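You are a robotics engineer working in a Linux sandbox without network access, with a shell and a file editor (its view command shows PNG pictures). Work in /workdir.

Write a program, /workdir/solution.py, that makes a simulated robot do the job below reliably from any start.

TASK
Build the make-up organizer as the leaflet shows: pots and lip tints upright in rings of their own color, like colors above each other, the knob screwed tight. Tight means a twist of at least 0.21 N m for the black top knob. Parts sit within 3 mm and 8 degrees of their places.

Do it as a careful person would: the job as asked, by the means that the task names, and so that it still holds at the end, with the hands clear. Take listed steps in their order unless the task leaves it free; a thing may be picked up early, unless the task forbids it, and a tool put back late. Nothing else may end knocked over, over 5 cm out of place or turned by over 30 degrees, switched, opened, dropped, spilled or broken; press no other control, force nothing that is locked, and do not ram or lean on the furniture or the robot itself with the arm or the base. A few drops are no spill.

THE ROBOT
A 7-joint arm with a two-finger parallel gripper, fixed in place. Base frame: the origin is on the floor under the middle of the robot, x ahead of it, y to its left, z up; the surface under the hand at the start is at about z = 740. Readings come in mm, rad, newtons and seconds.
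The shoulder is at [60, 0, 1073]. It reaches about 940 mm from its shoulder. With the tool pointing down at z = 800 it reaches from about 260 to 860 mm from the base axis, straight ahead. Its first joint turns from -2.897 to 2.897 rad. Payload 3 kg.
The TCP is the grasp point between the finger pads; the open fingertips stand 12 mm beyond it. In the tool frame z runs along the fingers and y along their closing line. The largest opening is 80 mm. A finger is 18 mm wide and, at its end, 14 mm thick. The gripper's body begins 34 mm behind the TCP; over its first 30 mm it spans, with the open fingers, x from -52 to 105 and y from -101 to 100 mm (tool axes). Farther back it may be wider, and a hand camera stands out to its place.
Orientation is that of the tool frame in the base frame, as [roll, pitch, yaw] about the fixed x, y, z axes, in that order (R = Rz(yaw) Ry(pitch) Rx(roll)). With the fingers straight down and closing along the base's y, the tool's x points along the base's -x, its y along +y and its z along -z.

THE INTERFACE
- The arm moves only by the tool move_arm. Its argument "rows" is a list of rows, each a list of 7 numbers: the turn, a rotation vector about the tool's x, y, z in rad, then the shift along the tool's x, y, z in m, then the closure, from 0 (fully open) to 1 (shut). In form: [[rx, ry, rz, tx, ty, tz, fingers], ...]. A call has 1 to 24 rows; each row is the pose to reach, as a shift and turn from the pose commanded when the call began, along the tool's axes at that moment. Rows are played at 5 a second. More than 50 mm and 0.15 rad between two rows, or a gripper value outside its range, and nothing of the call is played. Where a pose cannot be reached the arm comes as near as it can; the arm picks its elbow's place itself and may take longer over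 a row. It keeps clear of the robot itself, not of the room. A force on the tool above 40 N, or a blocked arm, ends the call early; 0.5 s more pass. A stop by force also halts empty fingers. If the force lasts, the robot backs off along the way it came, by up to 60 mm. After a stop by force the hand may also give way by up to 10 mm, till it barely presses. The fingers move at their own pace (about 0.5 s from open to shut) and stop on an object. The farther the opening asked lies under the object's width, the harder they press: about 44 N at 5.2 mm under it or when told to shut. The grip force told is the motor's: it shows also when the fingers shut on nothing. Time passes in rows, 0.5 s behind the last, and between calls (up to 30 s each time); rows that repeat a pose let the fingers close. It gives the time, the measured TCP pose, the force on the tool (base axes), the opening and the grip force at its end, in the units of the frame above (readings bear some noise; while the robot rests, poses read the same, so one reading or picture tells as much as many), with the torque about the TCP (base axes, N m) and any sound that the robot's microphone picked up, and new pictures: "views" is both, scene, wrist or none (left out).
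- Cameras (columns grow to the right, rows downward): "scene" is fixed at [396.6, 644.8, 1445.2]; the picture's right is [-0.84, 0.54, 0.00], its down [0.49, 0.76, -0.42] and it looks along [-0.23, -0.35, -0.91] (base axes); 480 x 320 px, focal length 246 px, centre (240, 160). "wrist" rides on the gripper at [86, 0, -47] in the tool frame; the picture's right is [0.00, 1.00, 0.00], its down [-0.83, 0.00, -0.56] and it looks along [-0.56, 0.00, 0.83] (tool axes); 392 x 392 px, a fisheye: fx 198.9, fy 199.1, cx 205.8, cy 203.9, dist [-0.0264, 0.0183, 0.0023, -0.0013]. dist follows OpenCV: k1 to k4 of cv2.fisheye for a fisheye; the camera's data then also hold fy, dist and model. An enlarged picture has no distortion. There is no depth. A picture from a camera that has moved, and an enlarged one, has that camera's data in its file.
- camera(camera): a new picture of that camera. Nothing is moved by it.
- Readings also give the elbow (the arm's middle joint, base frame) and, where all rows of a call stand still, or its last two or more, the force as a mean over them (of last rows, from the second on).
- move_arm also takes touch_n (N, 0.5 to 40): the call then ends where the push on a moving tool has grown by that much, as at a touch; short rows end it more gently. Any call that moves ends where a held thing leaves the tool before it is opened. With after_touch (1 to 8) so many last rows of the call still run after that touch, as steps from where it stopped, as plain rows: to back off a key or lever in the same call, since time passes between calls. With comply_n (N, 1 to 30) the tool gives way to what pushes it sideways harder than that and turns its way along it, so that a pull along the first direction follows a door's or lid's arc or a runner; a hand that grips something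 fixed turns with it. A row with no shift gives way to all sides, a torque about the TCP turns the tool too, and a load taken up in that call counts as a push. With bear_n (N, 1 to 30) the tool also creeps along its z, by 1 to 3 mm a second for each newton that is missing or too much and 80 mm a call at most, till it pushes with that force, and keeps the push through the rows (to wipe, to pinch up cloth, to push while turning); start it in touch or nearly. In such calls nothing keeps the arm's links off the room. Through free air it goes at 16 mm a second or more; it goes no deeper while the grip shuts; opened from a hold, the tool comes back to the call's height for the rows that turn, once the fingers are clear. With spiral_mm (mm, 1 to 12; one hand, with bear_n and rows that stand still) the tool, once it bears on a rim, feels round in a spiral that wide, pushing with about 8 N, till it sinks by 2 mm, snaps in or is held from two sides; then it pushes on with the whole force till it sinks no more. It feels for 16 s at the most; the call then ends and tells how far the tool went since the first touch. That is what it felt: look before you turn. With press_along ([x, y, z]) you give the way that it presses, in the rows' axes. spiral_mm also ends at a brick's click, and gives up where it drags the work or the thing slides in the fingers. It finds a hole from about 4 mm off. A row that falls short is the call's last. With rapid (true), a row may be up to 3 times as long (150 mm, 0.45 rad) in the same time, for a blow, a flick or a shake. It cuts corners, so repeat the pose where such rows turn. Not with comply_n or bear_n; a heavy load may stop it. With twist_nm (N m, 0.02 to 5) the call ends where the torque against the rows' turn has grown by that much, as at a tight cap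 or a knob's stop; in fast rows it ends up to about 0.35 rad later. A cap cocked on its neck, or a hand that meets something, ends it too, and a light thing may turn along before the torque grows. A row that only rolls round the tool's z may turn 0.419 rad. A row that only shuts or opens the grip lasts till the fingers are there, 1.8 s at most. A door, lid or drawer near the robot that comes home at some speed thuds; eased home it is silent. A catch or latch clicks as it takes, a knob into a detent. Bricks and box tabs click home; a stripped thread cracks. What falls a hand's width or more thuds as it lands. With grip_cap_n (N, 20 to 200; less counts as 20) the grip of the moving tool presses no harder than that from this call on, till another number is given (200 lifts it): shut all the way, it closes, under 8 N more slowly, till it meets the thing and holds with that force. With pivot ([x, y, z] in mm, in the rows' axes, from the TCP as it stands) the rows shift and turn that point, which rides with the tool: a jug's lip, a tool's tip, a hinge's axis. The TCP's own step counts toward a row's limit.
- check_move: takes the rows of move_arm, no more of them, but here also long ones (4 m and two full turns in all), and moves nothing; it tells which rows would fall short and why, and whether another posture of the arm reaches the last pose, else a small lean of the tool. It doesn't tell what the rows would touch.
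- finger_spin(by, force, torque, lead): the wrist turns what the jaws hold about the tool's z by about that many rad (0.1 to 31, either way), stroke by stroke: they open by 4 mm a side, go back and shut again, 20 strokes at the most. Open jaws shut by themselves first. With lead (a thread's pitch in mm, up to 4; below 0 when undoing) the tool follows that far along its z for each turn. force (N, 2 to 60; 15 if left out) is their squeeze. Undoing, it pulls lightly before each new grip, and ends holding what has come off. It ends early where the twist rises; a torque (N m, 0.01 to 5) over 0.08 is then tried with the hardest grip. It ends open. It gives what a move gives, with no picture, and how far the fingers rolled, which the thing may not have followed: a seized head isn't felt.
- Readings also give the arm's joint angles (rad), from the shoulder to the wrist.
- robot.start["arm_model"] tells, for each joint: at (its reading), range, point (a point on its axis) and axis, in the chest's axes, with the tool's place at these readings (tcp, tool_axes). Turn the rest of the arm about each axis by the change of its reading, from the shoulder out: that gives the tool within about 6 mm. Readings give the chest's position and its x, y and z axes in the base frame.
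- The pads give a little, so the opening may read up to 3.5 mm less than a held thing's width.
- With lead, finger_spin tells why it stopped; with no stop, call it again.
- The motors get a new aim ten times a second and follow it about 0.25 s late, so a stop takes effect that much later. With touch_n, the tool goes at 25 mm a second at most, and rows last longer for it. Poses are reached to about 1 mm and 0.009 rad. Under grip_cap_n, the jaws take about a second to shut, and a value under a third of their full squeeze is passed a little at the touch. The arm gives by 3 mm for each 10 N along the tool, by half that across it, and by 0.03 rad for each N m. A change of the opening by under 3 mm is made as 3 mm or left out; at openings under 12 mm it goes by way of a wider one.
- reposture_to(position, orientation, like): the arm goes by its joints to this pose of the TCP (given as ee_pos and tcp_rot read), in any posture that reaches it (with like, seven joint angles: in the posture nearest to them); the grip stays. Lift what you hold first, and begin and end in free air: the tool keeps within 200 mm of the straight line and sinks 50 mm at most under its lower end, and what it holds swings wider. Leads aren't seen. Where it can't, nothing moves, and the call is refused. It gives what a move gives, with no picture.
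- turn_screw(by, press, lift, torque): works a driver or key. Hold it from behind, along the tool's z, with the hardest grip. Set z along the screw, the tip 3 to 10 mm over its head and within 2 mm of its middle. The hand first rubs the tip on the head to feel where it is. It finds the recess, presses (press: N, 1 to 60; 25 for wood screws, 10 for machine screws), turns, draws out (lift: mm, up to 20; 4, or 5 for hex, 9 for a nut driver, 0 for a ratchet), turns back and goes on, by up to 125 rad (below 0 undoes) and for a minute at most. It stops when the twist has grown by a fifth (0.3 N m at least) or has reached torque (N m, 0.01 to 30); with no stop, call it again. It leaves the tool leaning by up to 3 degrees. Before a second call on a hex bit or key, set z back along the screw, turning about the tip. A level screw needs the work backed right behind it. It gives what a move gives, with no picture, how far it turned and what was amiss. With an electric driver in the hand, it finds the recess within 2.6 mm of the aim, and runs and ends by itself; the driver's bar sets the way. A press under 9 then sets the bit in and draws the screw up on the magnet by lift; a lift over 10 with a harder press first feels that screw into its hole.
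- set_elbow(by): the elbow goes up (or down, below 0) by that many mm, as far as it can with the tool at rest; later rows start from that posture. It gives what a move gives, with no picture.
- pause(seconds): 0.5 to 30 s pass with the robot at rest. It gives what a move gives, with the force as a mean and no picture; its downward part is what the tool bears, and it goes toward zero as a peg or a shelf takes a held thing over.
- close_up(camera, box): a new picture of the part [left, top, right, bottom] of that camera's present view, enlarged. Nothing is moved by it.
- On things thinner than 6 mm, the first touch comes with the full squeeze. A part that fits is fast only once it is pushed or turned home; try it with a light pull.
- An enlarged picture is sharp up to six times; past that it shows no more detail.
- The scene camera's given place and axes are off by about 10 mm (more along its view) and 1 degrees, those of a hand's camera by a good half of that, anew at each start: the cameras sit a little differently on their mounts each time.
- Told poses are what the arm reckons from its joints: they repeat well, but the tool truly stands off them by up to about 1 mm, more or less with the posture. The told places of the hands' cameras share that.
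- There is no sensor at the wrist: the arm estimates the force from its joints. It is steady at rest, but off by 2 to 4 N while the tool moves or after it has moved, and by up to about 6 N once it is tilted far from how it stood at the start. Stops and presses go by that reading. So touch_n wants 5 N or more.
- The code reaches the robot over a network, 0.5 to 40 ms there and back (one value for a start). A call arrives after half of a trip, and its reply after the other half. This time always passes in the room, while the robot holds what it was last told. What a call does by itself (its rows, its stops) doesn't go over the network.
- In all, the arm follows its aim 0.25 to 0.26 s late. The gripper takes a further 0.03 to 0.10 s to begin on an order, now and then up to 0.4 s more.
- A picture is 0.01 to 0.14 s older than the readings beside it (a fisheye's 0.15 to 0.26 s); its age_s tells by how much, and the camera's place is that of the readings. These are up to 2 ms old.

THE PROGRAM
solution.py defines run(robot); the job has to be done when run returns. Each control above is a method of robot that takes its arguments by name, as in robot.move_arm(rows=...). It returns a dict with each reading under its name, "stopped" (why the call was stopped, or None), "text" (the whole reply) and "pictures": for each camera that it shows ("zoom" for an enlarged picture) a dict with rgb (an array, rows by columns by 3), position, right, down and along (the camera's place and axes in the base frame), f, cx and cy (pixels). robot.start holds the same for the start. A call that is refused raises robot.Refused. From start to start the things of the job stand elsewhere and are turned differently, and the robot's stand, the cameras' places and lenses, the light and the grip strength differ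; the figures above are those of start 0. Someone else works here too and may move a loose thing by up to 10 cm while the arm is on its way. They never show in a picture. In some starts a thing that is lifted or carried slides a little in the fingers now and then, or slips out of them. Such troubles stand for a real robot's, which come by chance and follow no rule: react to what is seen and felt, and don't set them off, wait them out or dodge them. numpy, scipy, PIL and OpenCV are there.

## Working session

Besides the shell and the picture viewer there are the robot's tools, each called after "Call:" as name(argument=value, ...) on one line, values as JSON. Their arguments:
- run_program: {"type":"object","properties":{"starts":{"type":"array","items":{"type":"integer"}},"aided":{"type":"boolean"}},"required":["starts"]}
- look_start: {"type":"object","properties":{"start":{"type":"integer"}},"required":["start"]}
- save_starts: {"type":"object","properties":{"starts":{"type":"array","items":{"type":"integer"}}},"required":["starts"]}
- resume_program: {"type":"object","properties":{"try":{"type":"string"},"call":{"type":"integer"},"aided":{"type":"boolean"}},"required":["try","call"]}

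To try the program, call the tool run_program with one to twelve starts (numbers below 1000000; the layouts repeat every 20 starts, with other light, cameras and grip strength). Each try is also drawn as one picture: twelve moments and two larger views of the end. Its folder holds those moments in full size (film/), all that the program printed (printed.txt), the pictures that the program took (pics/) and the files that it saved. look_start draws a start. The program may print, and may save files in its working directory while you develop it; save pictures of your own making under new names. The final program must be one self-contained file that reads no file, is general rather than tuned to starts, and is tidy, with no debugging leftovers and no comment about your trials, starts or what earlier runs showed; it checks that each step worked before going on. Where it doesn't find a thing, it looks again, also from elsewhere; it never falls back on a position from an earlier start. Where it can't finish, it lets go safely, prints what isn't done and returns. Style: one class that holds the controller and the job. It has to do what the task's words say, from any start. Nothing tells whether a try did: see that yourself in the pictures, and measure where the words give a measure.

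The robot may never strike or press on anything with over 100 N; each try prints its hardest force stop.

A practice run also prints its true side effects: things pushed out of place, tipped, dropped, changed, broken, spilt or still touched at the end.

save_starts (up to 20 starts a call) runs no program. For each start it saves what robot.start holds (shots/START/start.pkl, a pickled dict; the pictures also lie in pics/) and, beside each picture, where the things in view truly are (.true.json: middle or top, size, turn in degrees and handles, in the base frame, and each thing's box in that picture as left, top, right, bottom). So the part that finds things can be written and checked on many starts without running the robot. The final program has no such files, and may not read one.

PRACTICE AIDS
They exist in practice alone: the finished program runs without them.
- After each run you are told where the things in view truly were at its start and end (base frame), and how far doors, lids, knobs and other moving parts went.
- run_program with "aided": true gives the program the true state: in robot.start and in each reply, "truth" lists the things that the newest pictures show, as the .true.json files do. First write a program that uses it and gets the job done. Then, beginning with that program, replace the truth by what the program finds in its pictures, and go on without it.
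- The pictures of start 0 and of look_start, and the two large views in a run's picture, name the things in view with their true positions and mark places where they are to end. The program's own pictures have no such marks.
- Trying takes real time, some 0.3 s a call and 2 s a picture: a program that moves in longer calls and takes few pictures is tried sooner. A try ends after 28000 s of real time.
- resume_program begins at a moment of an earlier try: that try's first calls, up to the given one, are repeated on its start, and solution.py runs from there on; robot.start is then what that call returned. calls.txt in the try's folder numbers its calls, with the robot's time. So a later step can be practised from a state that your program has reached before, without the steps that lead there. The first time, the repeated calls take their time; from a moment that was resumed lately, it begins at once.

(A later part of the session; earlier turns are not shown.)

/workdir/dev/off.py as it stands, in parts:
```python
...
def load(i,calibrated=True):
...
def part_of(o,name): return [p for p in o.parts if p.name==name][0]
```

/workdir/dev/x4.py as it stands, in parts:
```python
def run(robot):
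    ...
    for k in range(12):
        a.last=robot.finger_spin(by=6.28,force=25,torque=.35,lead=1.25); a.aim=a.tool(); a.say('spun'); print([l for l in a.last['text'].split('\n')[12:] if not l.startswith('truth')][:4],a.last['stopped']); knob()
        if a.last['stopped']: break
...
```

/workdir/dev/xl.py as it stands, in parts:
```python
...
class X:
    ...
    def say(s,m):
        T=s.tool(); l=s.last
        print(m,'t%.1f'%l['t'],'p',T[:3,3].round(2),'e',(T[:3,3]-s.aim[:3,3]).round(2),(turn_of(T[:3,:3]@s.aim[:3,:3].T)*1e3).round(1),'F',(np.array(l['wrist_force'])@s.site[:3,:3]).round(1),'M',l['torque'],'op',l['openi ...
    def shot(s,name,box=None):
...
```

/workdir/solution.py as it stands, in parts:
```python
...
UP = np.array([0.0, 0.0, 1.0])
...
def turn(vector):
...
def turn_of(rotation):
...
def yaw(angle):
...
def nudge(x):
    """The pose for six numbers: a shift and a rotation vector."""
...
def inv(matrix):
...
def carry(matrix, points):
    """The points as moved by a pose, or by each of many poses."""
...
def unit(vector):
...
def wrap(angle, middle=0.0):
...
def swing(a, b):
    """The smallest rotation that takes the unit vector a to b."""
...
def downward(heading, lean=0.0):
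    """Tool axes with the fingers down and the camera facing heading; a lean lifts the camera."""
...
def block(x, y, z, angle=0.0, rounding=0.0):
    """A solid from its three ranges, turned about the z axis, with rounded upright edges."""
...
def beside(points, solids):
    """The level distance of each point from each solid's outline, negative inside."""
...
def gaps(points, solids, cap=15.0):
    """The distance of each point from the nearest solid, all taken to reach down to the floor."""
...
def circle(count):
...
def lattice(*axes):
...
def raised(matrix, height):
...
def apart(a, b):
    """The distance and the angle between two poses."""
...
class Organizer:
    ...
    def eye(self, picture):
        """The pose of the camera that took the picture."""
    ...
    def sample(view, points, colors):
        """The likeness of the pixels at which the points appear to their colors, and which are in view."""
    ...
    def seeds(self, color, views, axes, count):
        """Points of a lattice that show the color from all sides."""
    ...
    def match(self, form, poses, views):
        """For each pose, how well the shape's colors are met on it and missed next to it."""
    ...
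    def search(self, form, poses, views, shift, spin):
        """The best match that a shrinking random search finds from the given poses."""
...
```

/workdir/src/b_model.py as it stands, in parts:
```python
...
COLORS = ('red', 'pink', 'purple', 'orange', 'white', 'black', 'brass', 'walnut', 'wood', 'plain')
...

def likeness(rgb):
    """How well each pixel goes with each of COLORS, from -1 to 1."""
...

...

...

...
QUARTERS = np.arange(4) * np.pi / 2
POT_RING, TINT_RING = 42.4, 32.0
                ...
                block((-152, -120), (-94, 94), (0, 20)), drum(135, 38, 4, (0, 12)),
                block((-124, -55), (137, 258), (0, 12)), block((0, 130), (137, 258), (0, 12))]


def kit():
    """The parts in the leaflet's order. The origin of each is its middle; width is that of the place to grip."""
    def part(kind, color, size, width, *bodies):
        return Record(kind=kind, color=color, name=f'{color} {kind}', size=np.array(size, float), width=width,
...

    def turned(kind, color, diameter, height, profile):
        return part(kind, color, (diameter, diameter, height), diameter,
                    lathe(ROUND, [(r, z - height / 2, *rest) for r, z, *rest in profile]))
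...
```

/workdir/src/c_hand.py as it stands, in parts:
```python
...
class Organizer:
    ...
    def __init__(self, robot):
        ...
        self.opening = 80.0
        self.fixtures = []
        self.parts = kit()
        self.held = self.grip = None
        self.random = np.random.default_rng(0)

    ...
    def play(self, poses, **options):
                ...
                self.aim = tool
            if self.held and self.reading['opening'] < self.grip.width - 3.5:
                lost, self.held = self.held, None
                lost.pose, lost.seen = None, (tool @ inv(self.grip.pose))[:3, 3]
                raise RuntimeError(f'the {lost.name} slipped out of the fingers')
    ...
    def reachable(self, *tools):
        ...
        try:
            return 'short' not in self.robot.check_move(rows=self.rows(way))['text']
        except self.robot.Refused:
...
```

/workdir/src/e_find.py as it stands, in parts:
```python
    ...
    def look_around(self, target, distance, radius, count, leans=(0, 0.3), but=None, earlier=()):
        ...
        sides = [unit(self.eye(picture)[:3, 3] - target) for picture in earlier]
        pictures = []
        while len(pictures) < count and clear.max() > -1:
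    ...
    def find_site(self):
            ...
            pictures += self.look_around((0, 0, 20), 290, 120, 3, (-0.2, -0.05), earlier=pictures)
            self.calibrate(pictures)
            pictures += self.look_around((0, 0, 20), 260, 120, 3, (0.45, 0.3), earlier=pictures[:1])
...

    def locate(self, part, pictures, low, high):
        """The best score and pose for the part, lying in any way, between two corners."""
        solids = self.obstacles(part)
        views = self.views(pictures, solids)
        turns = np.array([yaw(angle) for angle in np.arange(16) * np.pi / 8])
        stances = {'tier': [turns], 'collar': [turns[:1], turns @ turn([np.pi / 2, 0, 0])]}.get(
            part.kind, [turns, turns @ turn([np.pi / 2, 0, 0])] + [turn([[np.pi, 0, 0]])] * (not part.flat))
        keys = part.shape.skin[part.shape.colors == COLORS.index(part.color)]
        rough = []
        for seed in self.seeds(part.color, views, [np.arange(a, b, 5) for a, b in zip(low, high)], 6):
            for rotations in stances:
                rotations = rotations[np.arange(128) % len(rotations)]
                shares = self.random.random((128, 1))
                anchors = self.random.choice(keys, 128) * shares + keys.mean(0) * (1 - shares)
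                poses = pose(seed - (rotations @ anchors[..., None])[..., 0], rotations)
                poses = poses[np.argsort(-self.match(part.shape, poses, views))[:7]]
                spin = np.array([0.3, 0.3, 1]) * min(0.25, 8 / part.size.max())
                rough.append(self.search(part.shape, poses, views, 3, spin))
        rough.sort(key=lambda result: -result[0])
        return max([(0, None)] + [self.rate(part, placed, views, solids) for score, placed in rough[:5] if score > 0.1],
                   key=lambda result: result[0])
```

View /workdir/tmp/a.png

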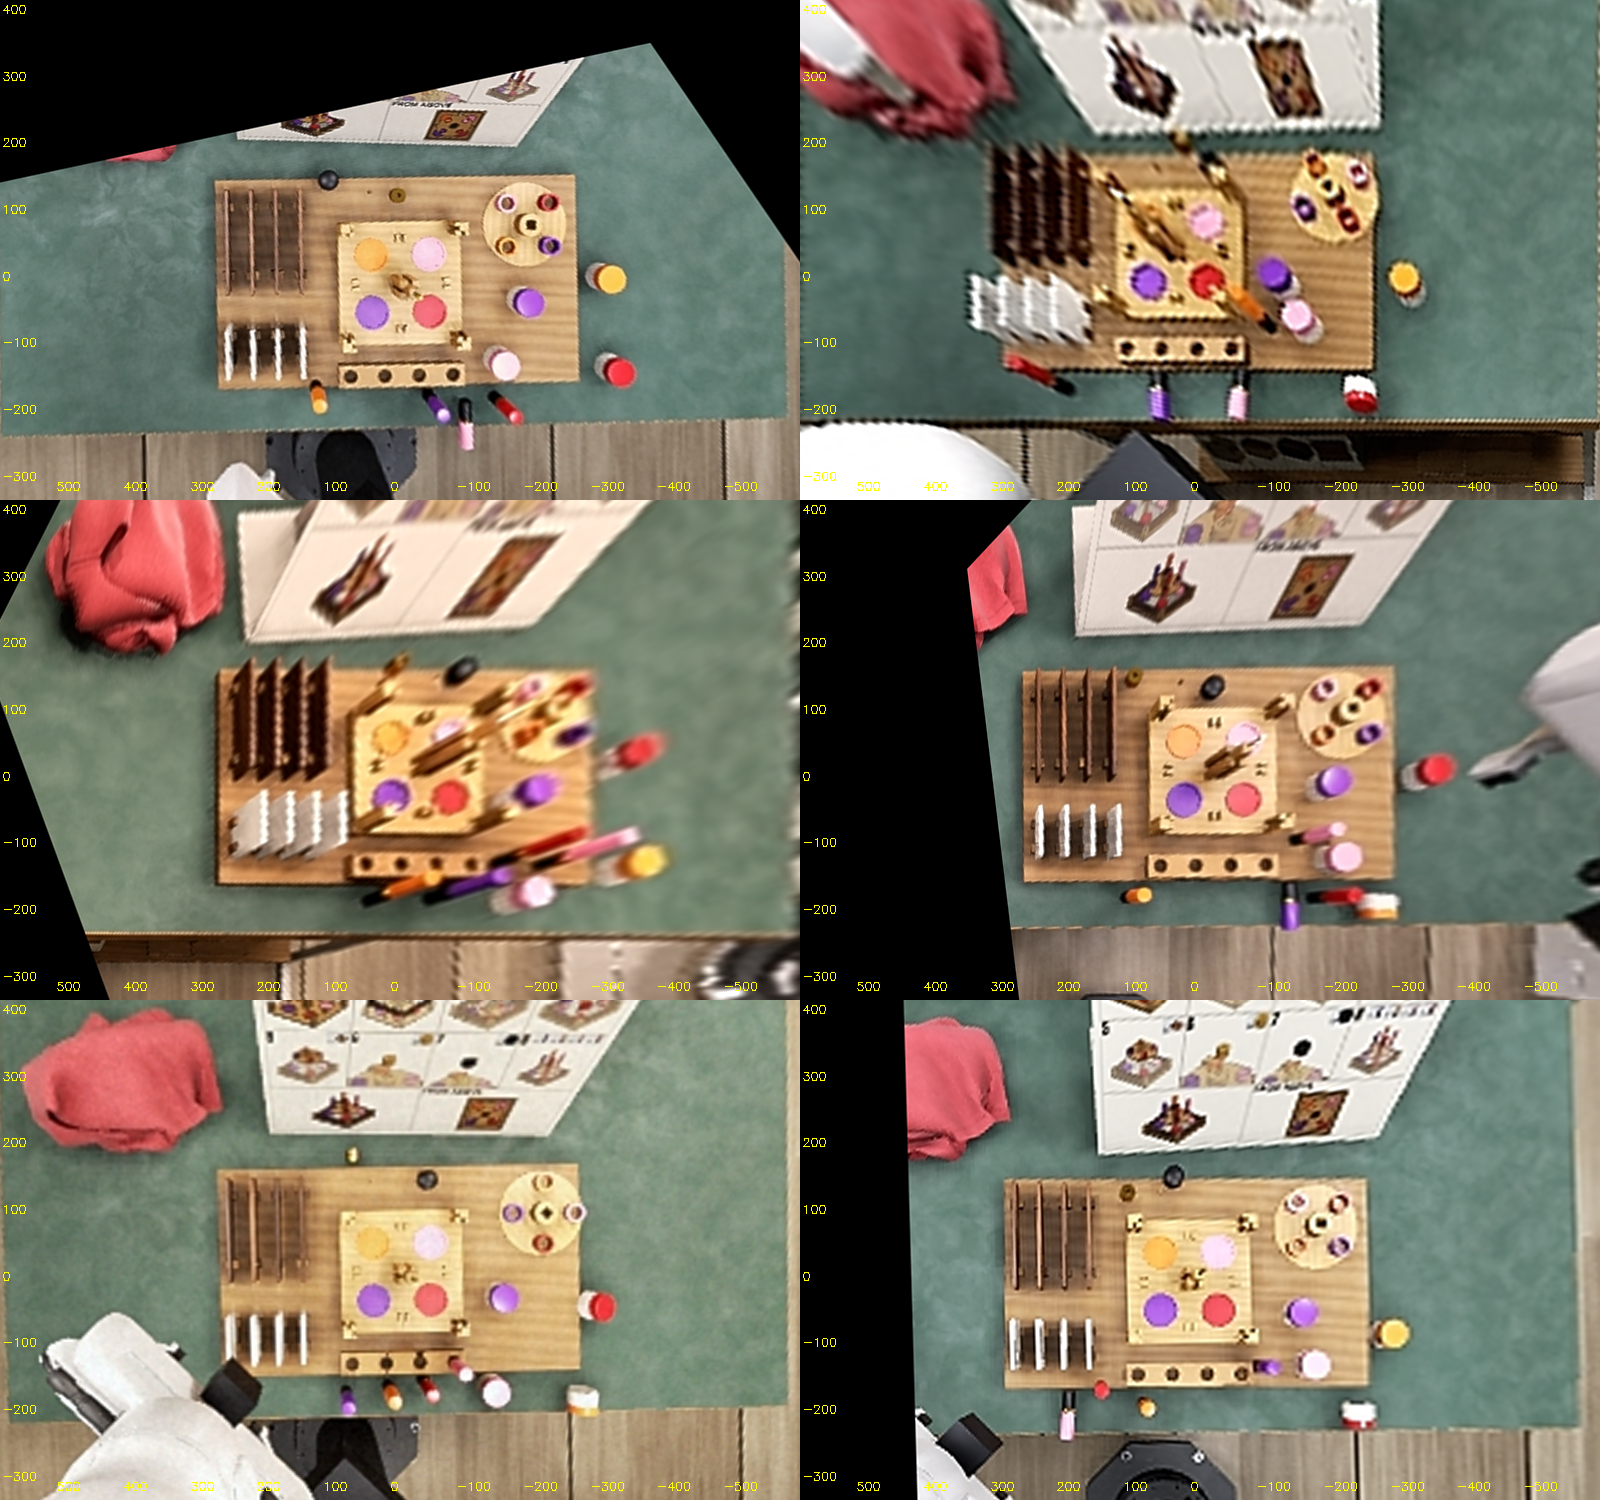

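```bash
cd /workdir && python - <<'E'
s=open('src/b_model.py').read()
i=s.index("def kit():")
s=s[:i]+'''# For each kind: the stretch of its z axis along which the pads may press, the height of its middle
# when in place, the height at which it enters that place, and the slant from which it rights itself.
KINDS = {'rail': ((-15, 15), PLATE + 15, 46.5, 0), 'divider': ((-23, 23), PLATE + 23, TIER_SEAT + 0.7, 0),
         'pot': ((-14, 15), PLATE + 16, 19.0, 0.3), 'tier': ((-7, 11), TIER_SEAT + 11, TENON_TOP, 0),
         'collar': ((-7, 7), TENON_TOP + 7, ROD_TOP, 0.45), 'knob': ((-6.5, 6.7), TENON_TOP + 26, ROD_TOP, 0.3),
         'tint': ((-33, 34), TIER_SEAT + 39, TIER_SEAT + 18.2, 0)}


def kit():
    """The parts in the leaflet's order. The origin of each is its middle; width is that of the place to grip."""
    def part(kind, color, size, width, *bodies):
        stretch, level, entry, slant = KINDS[kind]
        return Record(kind=kind, color=color, name=f'{color} {kind}', size=np.array(size, float), width=width,
                      shape=shape(*bodies, signed=kind == 'tier'), stretch=stretch, level=level, entry=entry,
                      slant=slant, flat=kind in ('rail', 'divider'), round=kind not in ('rail', 'divider', 'tier'),
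                      pose=None, seen=None, done=False)
'''+s[s.index("\n    def turned(kind"):]
open('src/b_model.py','w').write(s)

s=open('src/e_find.py').read()
s=s[:s.index("    def locate(self")]+'''    def locate(self, part, pictures, low, high):
        """The best score and pose for the part, lying in any way, between two corners."""
        solids = self.obstacles(part)
        views = self.views(pictures, solids)
        turns = np.array([yaw(angle) for angle in np.arange(16) * np.pi / 8])
        stances = {'tier': [turns], 'collar': [turns[:1], turns @ turn([np.pi / 2, 0, 0])]}.get(
            part.kind, [turns, turns @ turn([np.pi / 2, 0, 0])] + [turn([[np.pi, 0, 0]])] * part.round)
        keys = part.shape.skin[part.shape.colors == COLORS.index(part.color)]
        rough = []
        for seed in self.seeds(part.color, views, [np.arange(a, b, 6) for a, b in zip(low, high)], 6):
            near = [view for view in views if self.sample(view, seed + lattice(*[(-8, 8)] * 3), 0)[1].any()]
            for rotations in stances:
                rotations = rotations[np.arange(128) % len(rotations)]
                shares = self.random.random((128, 1))
                anchors = self.random.choice(keys, 128) * shares + keys.mean(0) * (1 - shares)
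                poses = pose(seed - (rotations @ anchors[..., None])[..., 0], rotations)
                poses = poses[np.argsort(-self.match(part.shape, poses, near))[:7]]
                spin = np.array([0.3, 0.3, 1]) * min(0.25, 8 / part.size.max())
                rough.append((*self.search(part.shape, poses, near, 3, spin), near))
        rough.sort(key=lambda result: -result[0])
        return max([(0, None)] + [self.rate(part, placed, near, solids) for score, placed, near in rough[:5] if score > 0.1],
                   key=lambda result: result[0])

    def note(self, part, placed):
        """Keeps the part's pose; one whose ends are alike is taken to be the right way up."""
        if placed[2, 2] < 0 and (part.flat or part.kind == 'collar'):
            placed = placed @ pose(rotation=turn([np.pi, 0, 0]))
        part.pose, part.seen = placed, placed[:3, 3]

    def find_in_holders(self, pictures):
        """Finds the rails and dividers that stand in the slots of their holders."""
        parts = [part for part in self.parts if part.flat]
        for k, part in enumerate(parts):
            part.pose = pose((*HOLDERS[part.kind][k % 4], part.size[2] / 2))
        for part in parts:
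            solids = self.obstacles(part)
            placed, support = self.fit(part.shape, part.pose, pictures, solids, np.array([4, 1, 0.3, 0.02, 1e-3, 0.01]),
                                       (6, 4, 3, 2, 1.2, 1))
            part.pose = None
            if support + self.match(part.shape, placed[None], self.views(pictures, solids))[0] > 2 * SURE:
                self.note(part, placed)

    def survey(self, pictures, leans=(-0.15, 0.15), zones=ZONES):
        """Looks over the table for all parts that are missing. Doubtful finds get a closer look."""
        pictures = list(pictures)
        for zone in zones:
            pictures += self.look_around((*zone, 10), 330, 175, 3, leans)
        if all(part.pose is None for part in self.parts):
            self.find_leaflet(pictures)
            self.find_in_holders(pictures)
        for part in sorted(self.parts, key=lambda part: -part.size.prod() * (part.kind != 'tier')):
            if part.pose is None:
                score, placed = self.locate(part, pictures, (-260, -520, -6), (230, 480, 130))
                if score > SURE + 0.1:
                    self.note(part, placed)
                elif score > 0.15:
                    self.look_for(part, placed[:3, 3], 40)

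    def look_for(self, part, spot, span):
        """Looks for the part within a span of the spot, and tells whether it is there."""
        part.pose, reach = None, span + part.size.max() / 2
        pictures = self.look_around(spot, 190 + reach, reach, 3, (-0.25, 0.05, 0.3))
        low, high = spot - reach, spot + reach
        score, placed = self.locate(part, pictures, (*low[:2], max(low[2], -6)), (*high[:2], min(high[2], 130)))
        if score > 0.15 and span > 40:
            return self.look_for(part, placed[:3, 3], 15)
        if score > SURE:
            self.note(part, placed)
        return score > SURE

    def find(self, part):
        """Finds a part that is missing: first near to where it was last, then all over the table."""
        if part.seen is not None and self.look_for(part, np.array([*part.seen[:2], 25]), 125):
            return
        for leans, zones in (((0.05, 0.35), ZONES + OUTSKIRTS), ((-0.35, -0.1), ZONES + OUTSKIRTS)):
            self.survey([], leans, zones)
            if part.pose is not None:
                return
        raise LookupError(f'the {part.name} was not found')

    def confirm(self, part, expected):
        """The part's pose if a picture from here shows it where it is expected, else None."""
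        solids = self.obstacles(part)
        views = self.views([self.snap(expected[:3, 3], 0.7 * part.size.max() + 12)], solids)
        spin = 1.5 / part.size.max()
        placed, support = self.fit(part.shape, expected, views, solids, np.array([1.5, 1.5, 0.3, spin / 4, spin / 4, spin]))
        score = (support + self.match(part.shape, placed[None], views)[0]) / 2
        return placed if score > SURE - 0.05 and apart(placed, expected)[0] < 4 else None
'''
open('src/e_find.py','w').write(s)

s=open('src/b_model.py').read()
s=s.replace('''block((0, 130), (137, 258), (0, 12))]
''','''block((0, 130), (137, 258), (0, 12))]
HOLDERS = {'rail': [(65.5, y) for y in (145, 180, 215, 250)], 'divider': [(-89.5, y) for y in (145, 180, 215, 250)]}
ZONES = [(70, -220), (-130, -250), (-170, 0), (-60, 190), (140, 30)]
OUTSKIRTS = [(-40, 380), (-40, -420)]
SURE = 0.38
''')
open('src/b_model.py','w').write(s)
E
cat > src/f_plan.py <<'E'

    # ------------------------------------------------------------ planning

    def ranked(self, tools, opening, solids, risks, count):
        """Up to so many of the tool poses that leave room and lie in reach, as (risk, index), safest first."""
        points = hand_points(opening)
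        room = gaps(carry(tools, points[::11]), solids, 8).min(1)
        fit = np.flatnonzero((room > 1.2) & (risks < np.inf))
        if not len(fit):
            return []
        margins = self.postures(tools[fit])[1]
        fit, risks = fit[margins > 0.12], (risks[fit] + 0.6 / margins.clip(0.1, 0.6))[margins > 0.12]
        order, results = np.argsort(risks + 10 / room[fit]), []
        for first in range(0, len(order), 40):
            some = order[first:first + 40]
            room = gaps(carry(tools[fit[some]], points), solids, 8).min(1)
            results += [(risks[k] + 10 / gap, fit[k]) for k, gap in zip(some, room) if gap > 1.2]
            if len(results) >= count:
                break
        return sorted(results)[:count]

    def grasps(self, part, leans, faces=False):
        """Tool poses that would hold the part between level fingers, and the risk of each hold."""
        centre, axis, (low, high) = part.pose[:3, 3], part.pose[:3, 2], part.stretch
        anchors = centre + np.linspace(low + 3, high - 3, int((high - low) / 6) + 1)[:, None] * axis
        if part.flat:
            closings = [part.pose[:3, 1]]
            spread = np.arange(12 - part.size[0] / 2, part.size[0] / 2 - 11, 4)
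            anchors = anchors[-1] + spread[:, None] * part.pose[:3, 0]
        elif faces:
            closings, axis, low, high, anchors = [axis], UP, 3 - part.width / 2, part.width / 2 - 3, [centre, centre + 4 * UP]
        elif not part.round:
            closings = part.pose[:3, :2].T
        elif abs(axis[2]) > 0.995:
            closings = np.c_[circle(24)[:12], np.zeros(12)]
        else:
            closings = [np.cross(axis, UP)]
        rotations = np.array([downward(np.arctan2(y, x) + side, lean) for x, y, _ in closings
                              for side in (-np.pi / 2, np.pi / 2) for lean in leans])
        depths = np.array([0.0, 3, 6, 8, 10])
        i, j, k = lattice(*[range(len(a)) for a in (rotations, anchors, depths)]).astype(int).T
        rotations, anchors = rotations[i], np.array(anchors)[j]
        tools = pose(anchors - depths[k, None] * rotations[:, :, 2], rotations)
        steps = np.arange(-20.0, 21)
        along = ((anchors - centre) @ axis)[:, None] + steps
        x, z = np.moveaxis(steps[:, None] * (axis @ rotations)[:, None, ::2], -1, 0)
        inset = np.min([9 - abs(x), 12 - z - depths[k, None], 9 + z + depths[k, None]], 0)
        hold = ((inset / 4).clip(0, 1) * (along >= low) * (along <= high)).sum(1)
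        risks = 30 / hold.clip(1, 14) + np.linalg.norm((anchors - centre)[:, :2], axis=1) / 40
        if part.flat:
            risks += (((centre - anchors) * rotations[:, :, 0]).sum(1) + part.size[0] / 2 - 50).clip(0) / 30
        return tools, np.where(hold > 5, risks, np.inf)

    def places(self, part):
        """All poses in which the part would be in its place."""
        if part.flat:
            radius = 81.3 if part.kind == 'rail' else 42.7
            taken = [other.pose[:2, 3] for other in self.parts if other.done and other.kind == part.kind and other is not part]
            middles = [(yaw(angle) @ (radius, 0, part.level), angle + (part.kind == 'rail') * np.pi / 2) for angle in QUARTERS]
            return np.array([pose(middle, yaw(angle + side)) for middle, angle in middles for side in (0, np.pi)
                             if all(np.linalg.norm(middle[:2] - other) > 10 for other in taken)])
        middle = np.zeros(2)
        if part.kind == 'pot':
            middle = np.multiply(CORNERS[part.color], POT_RING)
        elif part.kind == 'tint':
            middle = carry(self.tier.pose, [*np.multiply(CORNERS[part.color], TINT_RING), 0])[:2]
        return pose((*middle, part.level), [yaw(angle) for angle in np.arange(24 if part.round else 1) * np.pi / 12])

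    def in_place(self, part):
        places = self.places(part)
        place = places[np.argmin([np.dot(apart(place, part.pose), (1, 30)) for place in places])]
        angle = np.arccos(min(part.pose[2, 2], 1)) if part.round else apart(place, part.pose)[1]
        return apart(place, part.pose)[0] < 2.7 and angle < (0.04 if part.kind == 'rail' else 0.1)

    @staticmethod
    def resting(part, grip, stance):
        """The safest tool pose that lets the part stand or lie at the origin, and its risk."""
        x, y, z = grip.pose[2, :3]
        lean = np.arctan2(x, -z) if abs(y) < 0.7 else -np.pi / 2
        if stance == 'lie' or part.kind == 'collar':
            lean = wrap(2 * lean + np.pi * (stance == 'lie')) / 2
        options = []
        for share in (0, 0.35, 0.7, 1):
            slant = np.sign(lean) * min(abs(lean), share * part.slant / (1 + (stance == 'lie')))
            tool = pose(rotation=downward(0, lean - slant))
            placed = tool @ inv(grip.pose)
            tool[:3, 3] -= (*placed[:2, 3], carry(placed, part.shape.points)[:, 2].min())
            room = carry(tool, grip.points)[:, 2].min()
            options.append((10 / min(room, 8) + 6 * abs(slant) + abs(lean) if room > 1.2 else np.inf, tool))
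        return min(options, key=lambda option: option[0])

    def berth(self, part, grip, stance):
        """The risk and the tool pose of the safest way to put the part in its place, or to stand
        or lay it on a free spot."""
        solids = self.obstacles(part)
        if stance == 'place':
            tools = self.places(part) @ grip.pose
            risks = 4 * np.arccos(-tools[:, 2, 2].clip(-1, 1))
        else:
            risk, tool = self.resting(part, grip, stance)
            spots = lattice(np.arange(-130, 131, 43), np.arange(-450, 451, 45), [0])
            board = beside(spots, np.array(BOARD_SOLIDS[1:2]))[:, 0]
            spots[:, 2] = TABLE * (board > 0)
            free = beside(spots, np.array(solids[2:])).min(1) - part.size.max() / 2
            good = (free > 25) & (abs(board) > part.size.max() / 2 + np.where(board > 0, 25, 4))
            i, j = lattice(np.flatnonzero(good), range(12)).astype(int).T
            tools = pose(spots[i], np.array([yaw(angle) for angle in np.arange(12) * np.pi / 6])[j]) @ tool
            risks = risk + 100 / free[i].clip(1, 110) + np.linalg.norm(spots[i] - part.seen, axis=1) / 400
            if stance == 'lie':
                risks -= 3 * ((tools @ inv(grip.pose))[:, :3, 2] * unit(self.shoulder() - spots[i])).sum(1)
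        risks = risks + 0.05 * np.linalg.norm(tools[:, :3, 0] - self.aim[:3, 0], axis=1)
        options = self.ranked(tools, grip.width + 7, solids, risks, 1)
        return (options[0][0], tools[options[0][1]]) if options else (np.inf, None)

    def plan(self, part, stance):
        """The safest grip with which the part can be taken and brought to the stance, or None."""
        leans = np.arange(-8, 9) * 0.125 if stance != 'place' else np.arange(-4, 5) * 0.07 * (1 if part.pose[2, 2] > 0.99 else 1.7)
        families = [(part.width, self.grasps(part, leans if part.round else [0]))]
        if stance == 'lie' and abs(part.pose[2, 2]) < 0.15 and part.size[2] < 50:
            families.append((part.size[2], self.grasps(part, [0], faces=True)))
        grips = {}
        for width, (tools, risks) in families:
            points = hand_points(width + 7)
            for risk, k in self.ranked(tools, width + 12, self.obstacles(), risks, 250 if stance == 'place' else 1500):
                grip = Record(pose=inv(part.pose) @ tools[k], width=width, points=points, risk=risk)
                held = inv(grip.pose)[:3, 2 if part.round else 0:]
                grips.setdefault(tuple(np.round(held * [*[25] * (held.shape[1] - 1), 1]).ravel()), grip)
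        grips = list(grips.values())
        if stance != 'place':
            grips = sorted(grips, key=lambda grip: grip.risk + self.resting(part, grip, stance)[0])[:6]
        options = [(grip.risk + risk, grip, tool) for grip in grips for risk, tool in [self.berth(part, grip, stance)]]
        for risk, grip, tool in sorted(options, key=lambda option: option[0])[:8]:
            if risk < np.inf and self.reachable(part.pose @ grip.pose, tool):
                return grip
        return None
E
cat > src/g_job.py <<'E'

    # ------------------------------------------------------------ handling

    def take(self, part, grip):
        """Comes over the part, sees that it is still there, grips it and lifts it."""
        self.travel(raised(part.pose @ grip.pose, 45), grip.width + 12)
        placed = self.confirm(part, part.pose)
        if placed is None:
            part.pose = None
            raise RuntimeError(f'the {part.name} is not where it was')
        pick = placed @ grip.pose
        self.go(raised(pick, 32), rest=0)
        blocked = self.go(pick, 8, 2, touch_n=8)
        if not blocked:
            self.set_jaws(0)
        if blocked or not -4 < self.reading['opening'] - grip.width < 2.5:
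            self.set_jaws(grip.width + 12)
            part.pose = None
            raise RuntimeError(f'the fingers missed the {part.name}')
        held = inv(self.tool()) @ placed
        held[1, 3] = 0
        square = abs(held[1, :3]).argmax()
        if part.round and abs(held[1, 2]) < 0.7:
            held[:3, :3] = swing(held[:3, 2], unit(held[:3, 2] * (1, 0, 1))) @ held[:3, :3]
        else:
            held[:3, :3] = swing(held[:3, square], np.array([0, np.sign(held[1, square]), 0])) @ held[:3, :3]
        grip.pose, grip.opening = inv(held), self.reading['opening']
        self.held, self.grip, part.pose, part.done = part, grip, None, False
        self.go(raised(self.aim, 30), 10, 0)

    def gauge(self, picture):
        """Measures how the part sits in the fingers, and tells whether it has slid."""
        part, tool = self.held, self.tool()
        expected, solids, axes = tool @ inv(self.grip.pose), self.obstacles(), tool[:3, :3]
        views = self.views([picture], solids)
        firm = np.array([0.7, 0.4, 0.7, 0.005, 0.01, 0.005])
        placed, support = self.fit(part.shape, expected, views, solids, firm, (2, 1.2, 1), axes)
        tries = np.array([tool @ nudge((x, 0, z, 0, pitch, 0)) @ inv(self.grip.pose)
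                          for x, z, pitch in self.random.normal(size=(500, 3)) * (4, 5, 0.25)])
        starts = [expected, *tries[np.argsort(-self.match(part.shape, tries, views))[:4]]]
        slid, better = max((self.fit(part.shape, start, views, solids, firm * (6, 1, 6, 1, 15, 1), (4, 3, 2, 1.2, 1), axes)
                            for start in starts), key=lambda result: result[1])
        has_slid = better > support + 0.1 and np.dot(apart(slid, placed), (1, 30)) > 2
        self.grip.pose = inv(slid if has_slid else placed) @ tool
        return has_slid

    def hover(self, stance):
        """Brings the part over its berth, allowing for how it sits in the fingers. Gives the stance
        that is still to be had and the part's pose in it."""
        part = self.held
        for _ in range(4):
            ladder = STANCES[STANCES.index(stance):]
            stance, tool = next(((s, tool) for s in ladder for tool in [self.berth(part, self.grip, s)[1]]
                                 if tool is not None), (stance, None))
            if tool is None:
                raise RuntimeError(f'there is no room to put the {part.name} down')
            target = tool @ inv(self.grip.pose)
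            self.travel(raised(tool, 24 + (stance == 'place') * (part.entry - part.level + part.size[2] / 2)))
            if not self.gauge(self.snap((self.aim @ inv(self.grip.pose))[:3, 3], 0.5 * part.size.max() + 22)):
                break
        return stance, target

    def align(self, target):
        """Looks at the part just over its place, and gives the tool pose that brings it in."""
        part = self.held
        picture = self.snap((*target[:2, 3], part.entry + 4), 75)
        self.gauge(picture)
        solids = self.obstacles() + self.solids_of(part, self.tool() @ inv(self.grip.pose))
        form, start = (self.tier.shape, self.tier.pose) if part.kind == 'tint' else (BASE, np.eye(4))
        found = self.fit(form, start, [picture], solids, np.array([0.8, 0.8, 0.3, 1e-3, 1e-3, 0.004]), (2, 1.2, 1))[0]
        return found @ inv(start) @ target @ self.grip.pose

    def height_over(self, target):
        return (self.tool() @ inv(self.grip.pose))[2, 3] - target[2, 3]

    def feel_in(self):
        """Lets the tool feel round for the opening, and push the part in."""
        self.reading = self.robot.move_arm(rows=self.rows([self.aim] * 2), views='none', bear_n=9, spiral_mm=4,
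                                           press_along=(-self.aim[2, :3]).tolist())
        self.aim = self.tool()

    def insert(self, target):
        """Lowers the part into its place and tells whether it went in."""
        part = self.held
        rise = part.entry - part.level + part.size[2] / 2 + 4
        self.go(raised(target @ self.grip.pose, rise), 10, 2)
        tool = self.align(target)
        self.settle(raised(tool, rise), part.size[0] / 2 * (not part.round))
        if part.kind == 'knob':
            return self.start_thread(target)
        self.go(raised(self.aim, -rise - 2.5), 4, touch_n=8)
        if self.height_over(target) > 2.5 and not part.flat:
            self.feel_in()
        if self.height_over(target) < 2.5:
            self.gauge(self.snap(target[:3, 3], 0.5 * part.size.max() + 22))
            if self.height_over(target) < 2.5 and (self.tool() @ inv(self.grip.pose))[2, 2] > 0.998:
                return True
        self.go(raised(self.aim, rise + 15 - self.height_over(target)), 8)
        return False

    def start_thread(self, target):
        self.go(raised(self.aim, -10), 2, touch_n=6)
        return True

    def tighten(self):
        """Screws the knob down till it is tight."""
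        self.held = None
        for _ in range(5):
            self.reading = self.robot.finger_spin(by=31, force=25, torque=0.35, lead=1.25)
            self.aim, self.opening = self.tool(), self.reading['opening']
            if self.reading['stopped']:
                return 'torque' in self.reading['stopped']
        return False

    def let_go(self):
        """Opens the fingers, rises, and gives the pose in which the part was left."""
        placed = self.tool() @ inv(self.grip.pose)
        self.held = None
        self.set_jaws(max(self.grip.width + 7, self.reading['opening']))
        self.go(raised(self.aim, 20), 10, 0)
        self.go(raised(self.aim, 30), 15, 2)
        return placed

    def deliver(self, stance):
        """Puts the held part in its place, or down on a free spot, and looks at how it came to rest."""
        part = self.held
        for attempt in range(6):
            stance, target = self.hover('stand' if attempt > 3 and stance == 'place' and not part.flat else stance)
            if stance != 'place':
                self.go(raised(target @ self.grip.pose, -6), 4, touch_n=6)
                break
            if self.insert(target):
                break
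        tight = part.kind != 'knob' or stance != 'place' or self.tighten()
        part.seen = self.let_go()[:3, 3]
        placed = self.confirm(part, target) if stance == 'place' else None
        if placed is not None:
            self.note(part, placed)
        if placed is None or not self.in_place(part):
            self.look_for(part, part.seen, 25)
        part.done = stance == 'place' and tight and part.pose is not None and self.in_place(part)

    # ------------------------------------------------------------ the job

    def move(self, part, stance):
        grip = self.plan(part, stance)
        if grip:
            self.take(part, grip)
            self.deliver(stance)
        return bool(grip)

    def advance(self, parts):
        """Takes one of the parts a step nearer to its place, or else clears room round it."""
        for part in self.parts:
            if part.pose is None:
                self.find(part)
        for stance in STANCES:
            for part in parts:
                if (stance != 'place' or part.pose[2, 2] > 0.8) and self.move(part, stance):
                    return
        near = sorted((other for other in self.parts if other.round and not other.done),
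                      key=lambda other: apart(other.pose, parts[0].pose)[0])
        if not any(self.move(other, stance) for other in near[:5] for stance in STANCES[1:]):
            raise LookupError(f'the {parts[0].name} cannot be gripped')

    def back_off(self):
        """After a step that went wrong: rises, and puts down what is still in the fingers."""
        self.go(raised(self.tool(), 40), 15)
        if self.held:
            self.deliver('stand')

    def build(self):
        self.survey(self.find_site())
        for kind in KINDS:
            for _ in range(20):
                parts = [part for part in self.parts if part.kind == kind and not part.done]
                if not parts:
                    break
                try:
                    self.advance(parts)
                except RuntimeError as trouble:
                    print(f'Trying again: {trouble}.')
                    self.back_off()
            else:
                raise LookupError(f'the {parts[0].name} would not go in')

    def work(self):
        try:
            self.build()
        except (LookupError, RuntimeError, self.robot.Refused) as trouble:
            print(f'Stopping: {trouble}.')
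        self.go(raised(self.aim, 80))
        missing = [part.name for part in self.parts if not part.done]
        print(f'Not done: {", ".join(missing)}.' if missing else 'The organizer is built.')


def run(robot):
    Organizer(robot).work()
E
python - <<'E'
s=open('/workdir/src/c_hand.py').read()
s=s.replace("        self.parts = kit()\n","        self.parts = kit()\n        self.tier = next(part for part in self.parts if part.kind == 'tier')\n")
s=s.replace("self.grip.width - 3.5:","self.grip.opening - 2.5:")
s=s.replace("lost.pose, lost.seen = None, (tool @ inv(self.grip.pose))[:3, 3]","lost.seen = (tool @ inv(self.grip.pose))[:3, 3]")
open('/workdir/src/c_hand.py','w').write(s)
s=open('/workdir/src/b_model.py').read()
s=s.replace("SURE = 0.38\n","SURE = 0.38\nSTANCES = ('place', 'stand', 'lie')\n")
open('/workdir/src/b_model.py','w').write(s)
E
cat > dev/wrap.py <<'E'


# ======== dev wrapper
import pickle, time, base64, zlib, traceback
np.set_printoptions(precision=2, suppress=True, linewidth=200)
class Counting:
    def __init__(s, r, start, n): s.r=r; s.n=n; s.start=start; s.Refused=r.Refused; s.wall=0
    def __getattr__(s, k):
        f=getattr(s.r,k)
        def g(**kw):
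            s.n+=1; t=time.time(); out=f(**kw); s.wall+=time.time()-t
            if k=='finger_spin' or 'spiral_mm' in kw or out.get('sound') or (out.get('stopped') and 'as much' not in out['stopped']) or (k=='check_move' and 'short' in out['text']): LOG.append(f"   [{s.n} {k}] {out.get('stopped')} | {out.get('sound')} | {out['text'][:420] if k!='move_arm' or 'spiral_mm' in kw else ''}")
            return out
        return g
LOG=[]
def desc(T):
    return 'None' if T is None else f"{T[:3,3].round(1)} ax{T[:3,2].round(3)} yaw{np.degrees(np.arctan2(T[1,0],T[0,0])):.1f}"
class Dev(Organizer):
    count=0; pending=None
    def log(s,*a): LOG.append(f"{s.robot.n:4d} t{s.reading['t']:.0f} "+' '.join(str(x) for x in a))
    def develop(s,shot,wrist=True):
        p=super().develop(shot,wrist); p.jpg=cv2.imencode('.png',shot['rgb'])[1]; p.call=s.robot.n; return p
    def keep(s,tag,pictures,**kw):
        ps=[Record(**{k:v for k,v in vars(p).items() if k not in('lab','likeness','eye','depth')}) for p in pictures]
        name=f'{s.robot.n:04d}_{tag}.pkl'
        pickle.dump(dict(pictures=ps,state=s.state(),**kw),open(name,'wb'))
    def state(s):
        return dict(site=s.site,mount=s.mount,aim=s.aim,opening=s.opening,fixtures=s.fixtures,n=s.robot.n,reading={k:v for k,v in s.reading.items() if k!='pictures'},
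                    parts=[{k:v for k,v in vars(p).items() if k in('pose','seen','done','tries')} for p in s.parts],held=[i for i,p in enumerate(s.parts) if p is s.held],
                    grip=s.grip and Record(**{k:v for k,v in vars(s.grip).items() if k!='points'}),start={k:(v if k!='pictures' else {'wrist':{**v['wrist'],'rgb':np.zeros(v['wrist']['rgb'].shape[:2]+(0,))}}) for k,v in s.robot.start.items()})
    def snap(s,*a):
        s.last=super().snap(*a); return s.last
    def fit(s,*a,**k):
        r=super().fit(*a,**k); s.fits=getattr(s,'fits',[])[-12:]+[(a[1],*r)]; return r
    def find_leaflet(s,P):
        s.keep('survey',P); super().find_leaflet(P); lf=s.fixtures[-22]; s.log('leaflet',round(lf[0]-lf[3]),round(lf[2],3))
    def calibrate(s,P):
        q=super().calibrate(P); s.log('calibrate',round(q,2),s.site[:3,3],s.mount[:3,3]); return q
    def find_in_holders(s,P):
        super().find_in_holders(P)
        for (a,T,q),p in zip(s.fits[-8:],s.parts): s.log('holder',p.name,round(q,2),desc(p.pose))
    def locate(s,part,P,lo,hi):
        t=time.process_time(); r=super().locate(part,P,lo,hi); s.log('locate',part.name,round(r[0],2),desc(r[1]),f'{time.process_time()-t:.1f}s')
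        if len(P)<6: s.keep('locate',P,part=part.name,result=r,box=(lo,hi))
        return r
    def confirm(s,part,T):
        r=super().confirm(part,T); a,F,q=s.fits[-1]; m=s.match(part.shape,F[None],s.views([s.last],s.obstacles(part)))[0]
        s.log('confirm',part.name,'FAIL' if r is None else 'ok',f'sup {q:.2f} match {m:.2f} d',(F-T)[:3,3],(turn_of(F[:3,:3]@T[:3,:3].T)*1e3).round()); s.keep('confirm',[s.last],part=part.name,expected=T,result=(q,F)); return r
    def plan(s,part,stance):
        t=time.process_time(); g=super().plan(part,stance)
        if g: T=part.pose@g.pose; s.log('PLAN',part.name,stance,f'risk {g.risk:.1f} w{g.width} at',inv(g.pose)[:3,3].round(1),f'lean {np.arcsin(T[2,0]):.2f} head {np.degrees(np.arctan2(-T[0,1],T[1,1])):.0f} {time.process_time()-t:.1f}s')
        else: s.log('PLAN',part.name,stance,f'none {time.process_time()-t:.1f}s')
        return g
    def take(s,part,grip):
        super().take(part,grip); s.log('took',part.name,grip.opening,inv(grip.pose)[:3,3])
    def gauge(s,p):
        a=s.grip.pose; st=s.state(); r=super().gauge(p); A,B=inv(a),inv(s.grip.pose); T=inv(s.tool()); w=max(s.fits[-5:],key=lambda f:f[2]); W=T@w[1]
        s.log('gauge','SLID' if r else '',f'sup {s.fits[-6][2]:.2f} d',(B-A)[:3,3],(turn_of(B[:3,:3]@A[:3,:3].T)*1e3).round(),f'wide {w[2]:.2f}',(W-A)[:3,3],(turn_of(W[:3,:3]@A[:3,:3].T)*1e3).round())
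        s.keep('gauge',[p],part=s.held.name,before=a,expected=s.tool()@A,result=(0,s.tool()@B)); return r
    def hover(s,stance):
        r=super().hover(stance); T=s.aim; s.log('hover',r[0],desc(r[1]),f'lean {np.arcsin(T[2,0]):.2f} head {np.degrees(np.arctan2(-T[0,1],T[1,1])):.0f}'); return r
    def align(s,T):
        r=super().align(T); a,F,q=s.fits[-1]; D=F@inv(a); s.log(f'align sup {q:.2f}',(D@T-T)[:3,3],(turn_of(D[:3,:3])*1e3).round()); return r
    def settle(s,goal,lever=0):
        n=s.robot.n; super().settle(goal,lever); T=s.tool(); s.log('settle',s.robot.n-n,(T-goal)[:3,3],(turn_of(T[:3,:3]@goal[:3,:3].T)*1e3).round())
    def height_over(s,T):
        h=super().height_over(T)
        if s.pending!=s.robot.n: s.log('height',(s.tool()@inv(s.grip.pose)-T)[:3,3],'F',(np.array(s.reading['wrist_force'])@s.site[:3,:3]).round(1))
        s.pending=s.robot.n; return h
    def insert(s,T):
        r=super().insert(T); s.log('insert',r or 'MISSED'); return r
    def deliver(s,stance):
        p=s.held; super().deliver(stance); s.log('== delivered',p.name,stance,p.done,desc(p.pose))
    def advance(s,parts):
        pickle.dump(s.state(),open(f'{s.robot.n:04d}_state.pkl','wb'))
        try: super().advance(parts)
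        except Exception as e: s.log('!! TROUBLE',repr(e)); raise
    def survey(s,*a,**k):
        if not (RESUME and s.count==0): super().survey(*a,**k)
        s.count+=1
    def find_site(s): return [] if RESUME else super().find_site()
RESUME=None
def run(robot):
    st=RESUME and pickle.loads(zlib.decompress(base64.b64decode(RESUME))); t=time.time()
    o=Dev(Counting(robot,st['start'] if st else robot.start,st['n'] if st else 0))
    if st:
        for k in('site','mount','aim','opening','fixtures','reading'): setattr(o,k,st[k])
        for p,d in zip(o.parts,st['parts']): vars(p).update(d)
    try: o.work()
    except Exception: print(traceback.format_exc()[-900:])
    finally:
        print(f"calls {o.robot.n} sim {o.reading['t']:.0f}s wall {time.time()-t:.0f}s in calls {o.robot.wall:.0f}s; missed {sum('MISSED' in l for l in LOG)} slid {sum('SLID' in l for l in LOG)} fail {sum('FAIL' in l for l in LOG)}")
        open('log.txt','w').write('\n'.join(LOG)+'\n'); pickle.dump(o.state(),open('end.pkl','wb'))
E
cat > dev/build.sh <<'E'
#!/bin/bash
# build.sh [final | state.pkl]
cd /workdir; cat src/*.py > solution.py
[ "$1" = final ] && exit
cat dev/wrap.py >> solution.py
[ -n "$1" ] && python -c "import base64,zlib;print('RESUME=%r'%base64.b64encode(zlib.compress(open('$1','rb').read())))" >> solution.py
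python -m py_compile solution.py
E
chmod +x dev/build.sh; dev/build.sh; wc solution.py
cat > tmp/t6.py <<'E'
exec(open('/workdir/dev/off.py').read())
o,P,st,B=load(0,False); o.fixtures=o.fixtures+o.leaflet(208,0); o.reachable=lambda *a:True; o.aim=pose((0,0,200),downward(0))
for k,p in enumerate(o.parts[:8]): o.note(p,pose((*HOLDERS[p.kind][k%4],p.size[2]/2)))
Y=turn([0,-np.pi/2,0])
for n,T in {'red pot':pose((-197,-250,8),Y),'purple pot':pose((-35,-185,16)),'pink pot':pose((-130,-160,16)),'orange pot':pose((0,-310,4)),'tier':pose((82,-189,11),yaw(.5)),'brass collar':pose((172,0,-1),turn([np.pi/2,0,0])),'black knob':pose((178,-75,0),turn([np.pi,0,0])),'red tint':pose((-178,-143,23)),'pink tint':pose((-214,-96,-2.5),Y),'purple tint':pose((-175,-44,23)),'orange tint':pose((-151,125,35))}.items(): o.note(part_of(o,n),T)
def lh(T): return f'lean {np.arcsin(T[2,0]):.2f} head {np.degrees(np.arctan2(-T[0,1],T[1,1])):.0f}'
for p in o.parts:
    for it in range(5):
        for stance in STANCES:
            if stance=='place' and p.pose[2,2]<.8: continue
            t=time.time(); g=o.plan(p,stance)
            if g: break
            print(p.name,stance,'none',round(time.time()-t,1))
        if not g: break
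        r,T=o.berth(p,g,stance); print(p.name,stance,f'{g.risk:.1f} {r:.1f} w{g.width}',inv(g.pose)[:3,3],lh(p.pose@g.pose),'->',lh(T),(T@inv(g.pose))[:3,3],(T@inv(g.pose))[:3,2],round(time.time()-t,1))
        N=T@inv(g.pose)
        if stance=='stand': N=pose((*N[:2,3],p.size[2]/2+TABLE*(abs(N[1,3])>275)))
        if stance=='lie': N=pose((*N[:2,3],p.size[0]/2+TABLE*(abs(N[1,3])>275)),swing(N[:3,2],unit(N[:3,2]*(1,1,0)))@N[:3,:3])
        o.note(p,N)
        if stance=='place': p.done=True; break
E
python tmp/t6.py
```

```text
 1334  8743 75117 solution.py
walnut rail place 6.6 2.5 w5 [-44.   0.  15.] lean 0.00 head 180 -> lean 0.00 head 90 [81.3  0.  29. ] [0. 0. 1.] 2.5
walnut rail place 6.6 2.6 w5 [-44.   0.  15.] lean 0.00 head 180 -> lean 0.00 head 180 [ 0.  81.3 29. ] [0. 0. 1.] 2.3
walnut rail place 6.6 2.7 w5 [-44.   0.  15.] lean 0.00 head 180 -> lean 0.00 head 180 [ -0.  -81.3  29. ] [0. 0. 1.] 2.2
walnut rail place 6.6 3.8 w5 [-44.   0.  15.] lean 0.00 head 180 -> lean 0.00 head -90 [-81.3   0.   29. ] [0. 0. 1.] 1.8
white divider place 6.1 2.5 w5 [ 1.5  0.  20. ] lean 0.00 head -0 -> lean 0.00 head -0 [42.7  0.  37. ] [0. 0. 1.] 1.8
white divider place 5.9 2.8 w5 [ 1.5  0.  20. ] lean 0.00 head -0 -> lean 0.00 head 90 [ 0.  42.7 37. ] [0. 0. 1.] 1.8
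white divider place 5.8 2.8 w5 [ 1.5  0.  20. ] lean 0.00 head -0 -> lean 0.00 head -90 [ -0.  -42.7  37. ] [0. 0. 1.] 1.7
white divider place 5.6 3.2 w5 [ 1.5  0.  20. ] lean 0.00 head -0 -> lean 0.00 head 180 [-42.7   0.   37. ] [0. 0. 1.] 1.5
red pot stand 5.5 6.2 w40 [ 4.01 -0.   10.8 ] lean 0.88 head 180 -> lean -0.59 head 60 [-130.   -360.      5.81] [0.05 0.09 0.99] 0.8
red pot place none 1.2
red pot stand 4.8 4.8 w40 [-0.12  0.    6.48] lean 0.25 head -69 -> lean 0.25 head -0 [-130. -405.    4.] [-0.  0.  1.] 2.2
red pot place none 1.2
red pot stand 4.8 4.7 w40 [-0.12 -0.    6.48] lean 0.25 head -84 -> lean 0.25 head -0 [-130. -405.    4.] [-0.  0.  1.] 2.1
red pot place none 1.1
red pot stand 4.8 4.7 w40 [-0.12 -0.    6.48] lean 0.25 head -84 -> lean 0.25 head -0 [-130. -405.    4.] [-0.  0.  1.] 2.1
red pot place none 1.2
red pot stand 4.8 4.7 w40 [-0.12 -0.    6.48] lean 0.25 head -84 -> lean 0.25 head -0 [-130. -405.    4.] [-0.  0.  1.] 1.9
purple pot place none 1.3
purple pot stand 4.8 5.4 w40 [-0.12 -0.    6.48] lean 0.25 head -54 -> lean 0.25 head 30 [  42. -450.    4.] [-0. -0.  1.] 2.6
purple pot place none 1.2
purple pot stand 4.8 4.6 w40 [-0.06  0.    6.5 ] lean 0.12 head -84 -> lean 0.12 head -0 [  42. -450.    4.] [-0.  0.  1.] 1.9
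purple pot place none 1.0
purple pot stand 4.8 4.6 w40 [-0.06  0.    6.5 ] lean 0.12 head -84 -> lean 0.12 head -0 [  42. -450.    4.] [-0.  0.  1.] 1.9
purple pot place none 1.1
purple pot stand 4.8 4.6 w40 [-0.06  0.    6.5 ] lean 0.12 head -84 -> lean 0.12 head -0 [  42. -450.    4.] [-0.  0.  1.] 2.0
purple pot place none 1.1
purple pot stand 4.8 4.6 w40 [-0.06  0.    6.5 ] lean 0.12 head -84 -> lean 0.12 head -0 [  42. -450.    4.] [-0.  0.  1.] 2.0
pink pot place none 1.2
pink pot stand 4.8 5.3 w40 [-0.18 -0.    8.47] lean 0.38 head -54 -> lean 0.37 head -0 [ -87. -225.   16.] [-0.  0.  1.] 2.3
pink pot place none 1.2
pink pot stand 4.8 5.0 w40 [-0.12  0.    8.48] lean 0.25 head -39 -> lean 0.25 head -0 [ -87. -225.   16.] [-0.  0.  1.] 2.5
pink pot place none 1.2
pink pot stand 4.8 5.0 w40 [-0.12  0.    8.48] lean 0.25 head -39 -> lean 0.25 head -0 [ -87. -225.   16.] [-0.  0.  1.] 2.5
pink pot place none 1.3
pink pot stand 4.8 5.0 w40 [-0.12  0.    8.48] lean 0.25 head -39 -> lean 0.25 head -0 [ -87. -225.   16.] [-0.  0.  1.] 2.4
pink pot place none 1.2
pink pot stand 4.8 5.0 w40 [-0.12  0.    8.48] lean 0.25 head -39 -> lean 0.25 head -0 [ -87. -225.   16.] [-0.  0.  1.] 2.5
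orange pot place none 1.3
orange pot stand 4.8 5.4 w40 [-0.06  0.   10.5 ] lean 0.12 head -69 -> lean 0.12 head -0 [  -1. -360.    4.] [-0.  0.  1.] 2.0
orange pot place none 1.1
orange pot stand 4.8 5.3 w40 [-0.06  0.    6.5 ] lean 0.12 head -84 -> lean 0.12 head -0 [  -1. -360.    4.] [-0.  0.  1.] 2.1
orange pot place none 1.1
orange pot stand 4.8 5.3 w40 [-0.06  0.    6.5 ] lean 0.12 head -84 -> lean 0.12 head -0 [  -1. -360.    4.] [-0.  0.  1.] 2.1
orange pot place none 1.2
orange pot stand 4.8 5.3 w40 [-0.06  0.    6.5 ] lean 0.12 head -84 -> lean 0.12 head -0 [  -1. -360.    4.] [-0.  0.  1.] 2.0
orange pot place none 1.1
orange pot stand 4.8 5.3 w40 [-0.06  0.    6.5 ] lean 0.12 head -84 -> lean 0.12 head -0 [  -1. -360.    4.] [-0.  0.  1.] 2.0
tier place 5.7 3.0 w33.4 [ 0.  0. 11.] lean 0.00 head 29 -> lean 0.00 head -0 [ 0.  0. 77.] [0. 0. 1.] 0.3
brass collar stand none 0.0
brass collar lie none 0.0
black knob stand none 0.8
black knob lie none 0.7
red tint place 5.2 3.1 w19 [-4.15  0.   29.47] lean 0.21 head -9 -> lean 0.21 head 6 [-32. -32. 105.] [-0. -0.  1.] 2.5
purple tint place 5.2 3.1 w19 [-4.15 -0.   29.47] lean 0.21 head 6 -> lean 0.21 head 6 [-32.  32. 105.] [0. 0. 1.] 2.7
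pink tint stand none 0.3
pink tint lie 8.0 4.5 w19 [ 2.2   0.   10.56] lean 0.25 head -0 -> lean 0.25 head -30 [  85.   -225.      9.48] [-0.87  0.5   0.  ] 0.9
pink tint stand 7.3 6.2 w19 [-25.26  -0.    11.17] lean -0.12 head -30 -> lean 1.45 head -120 [  85. -225.   35.] [ 0. -0.  1.] 1.1
pink tint place 4.8 2.5 w19 [-1.39 -0.   25.86] lean 0.07 head 21 -> lean 0.07 head 6 [ 32. -32. 105.] [ 0. -0.  1.] 3.5
orange tint place 4.9 3.1 w19 [-4.15  0.   29.47] lean 0.21 head 21 -> lean 0.21 head 6 [ 32.  32. 105.] [-0. -0.  1.] 2.4
```

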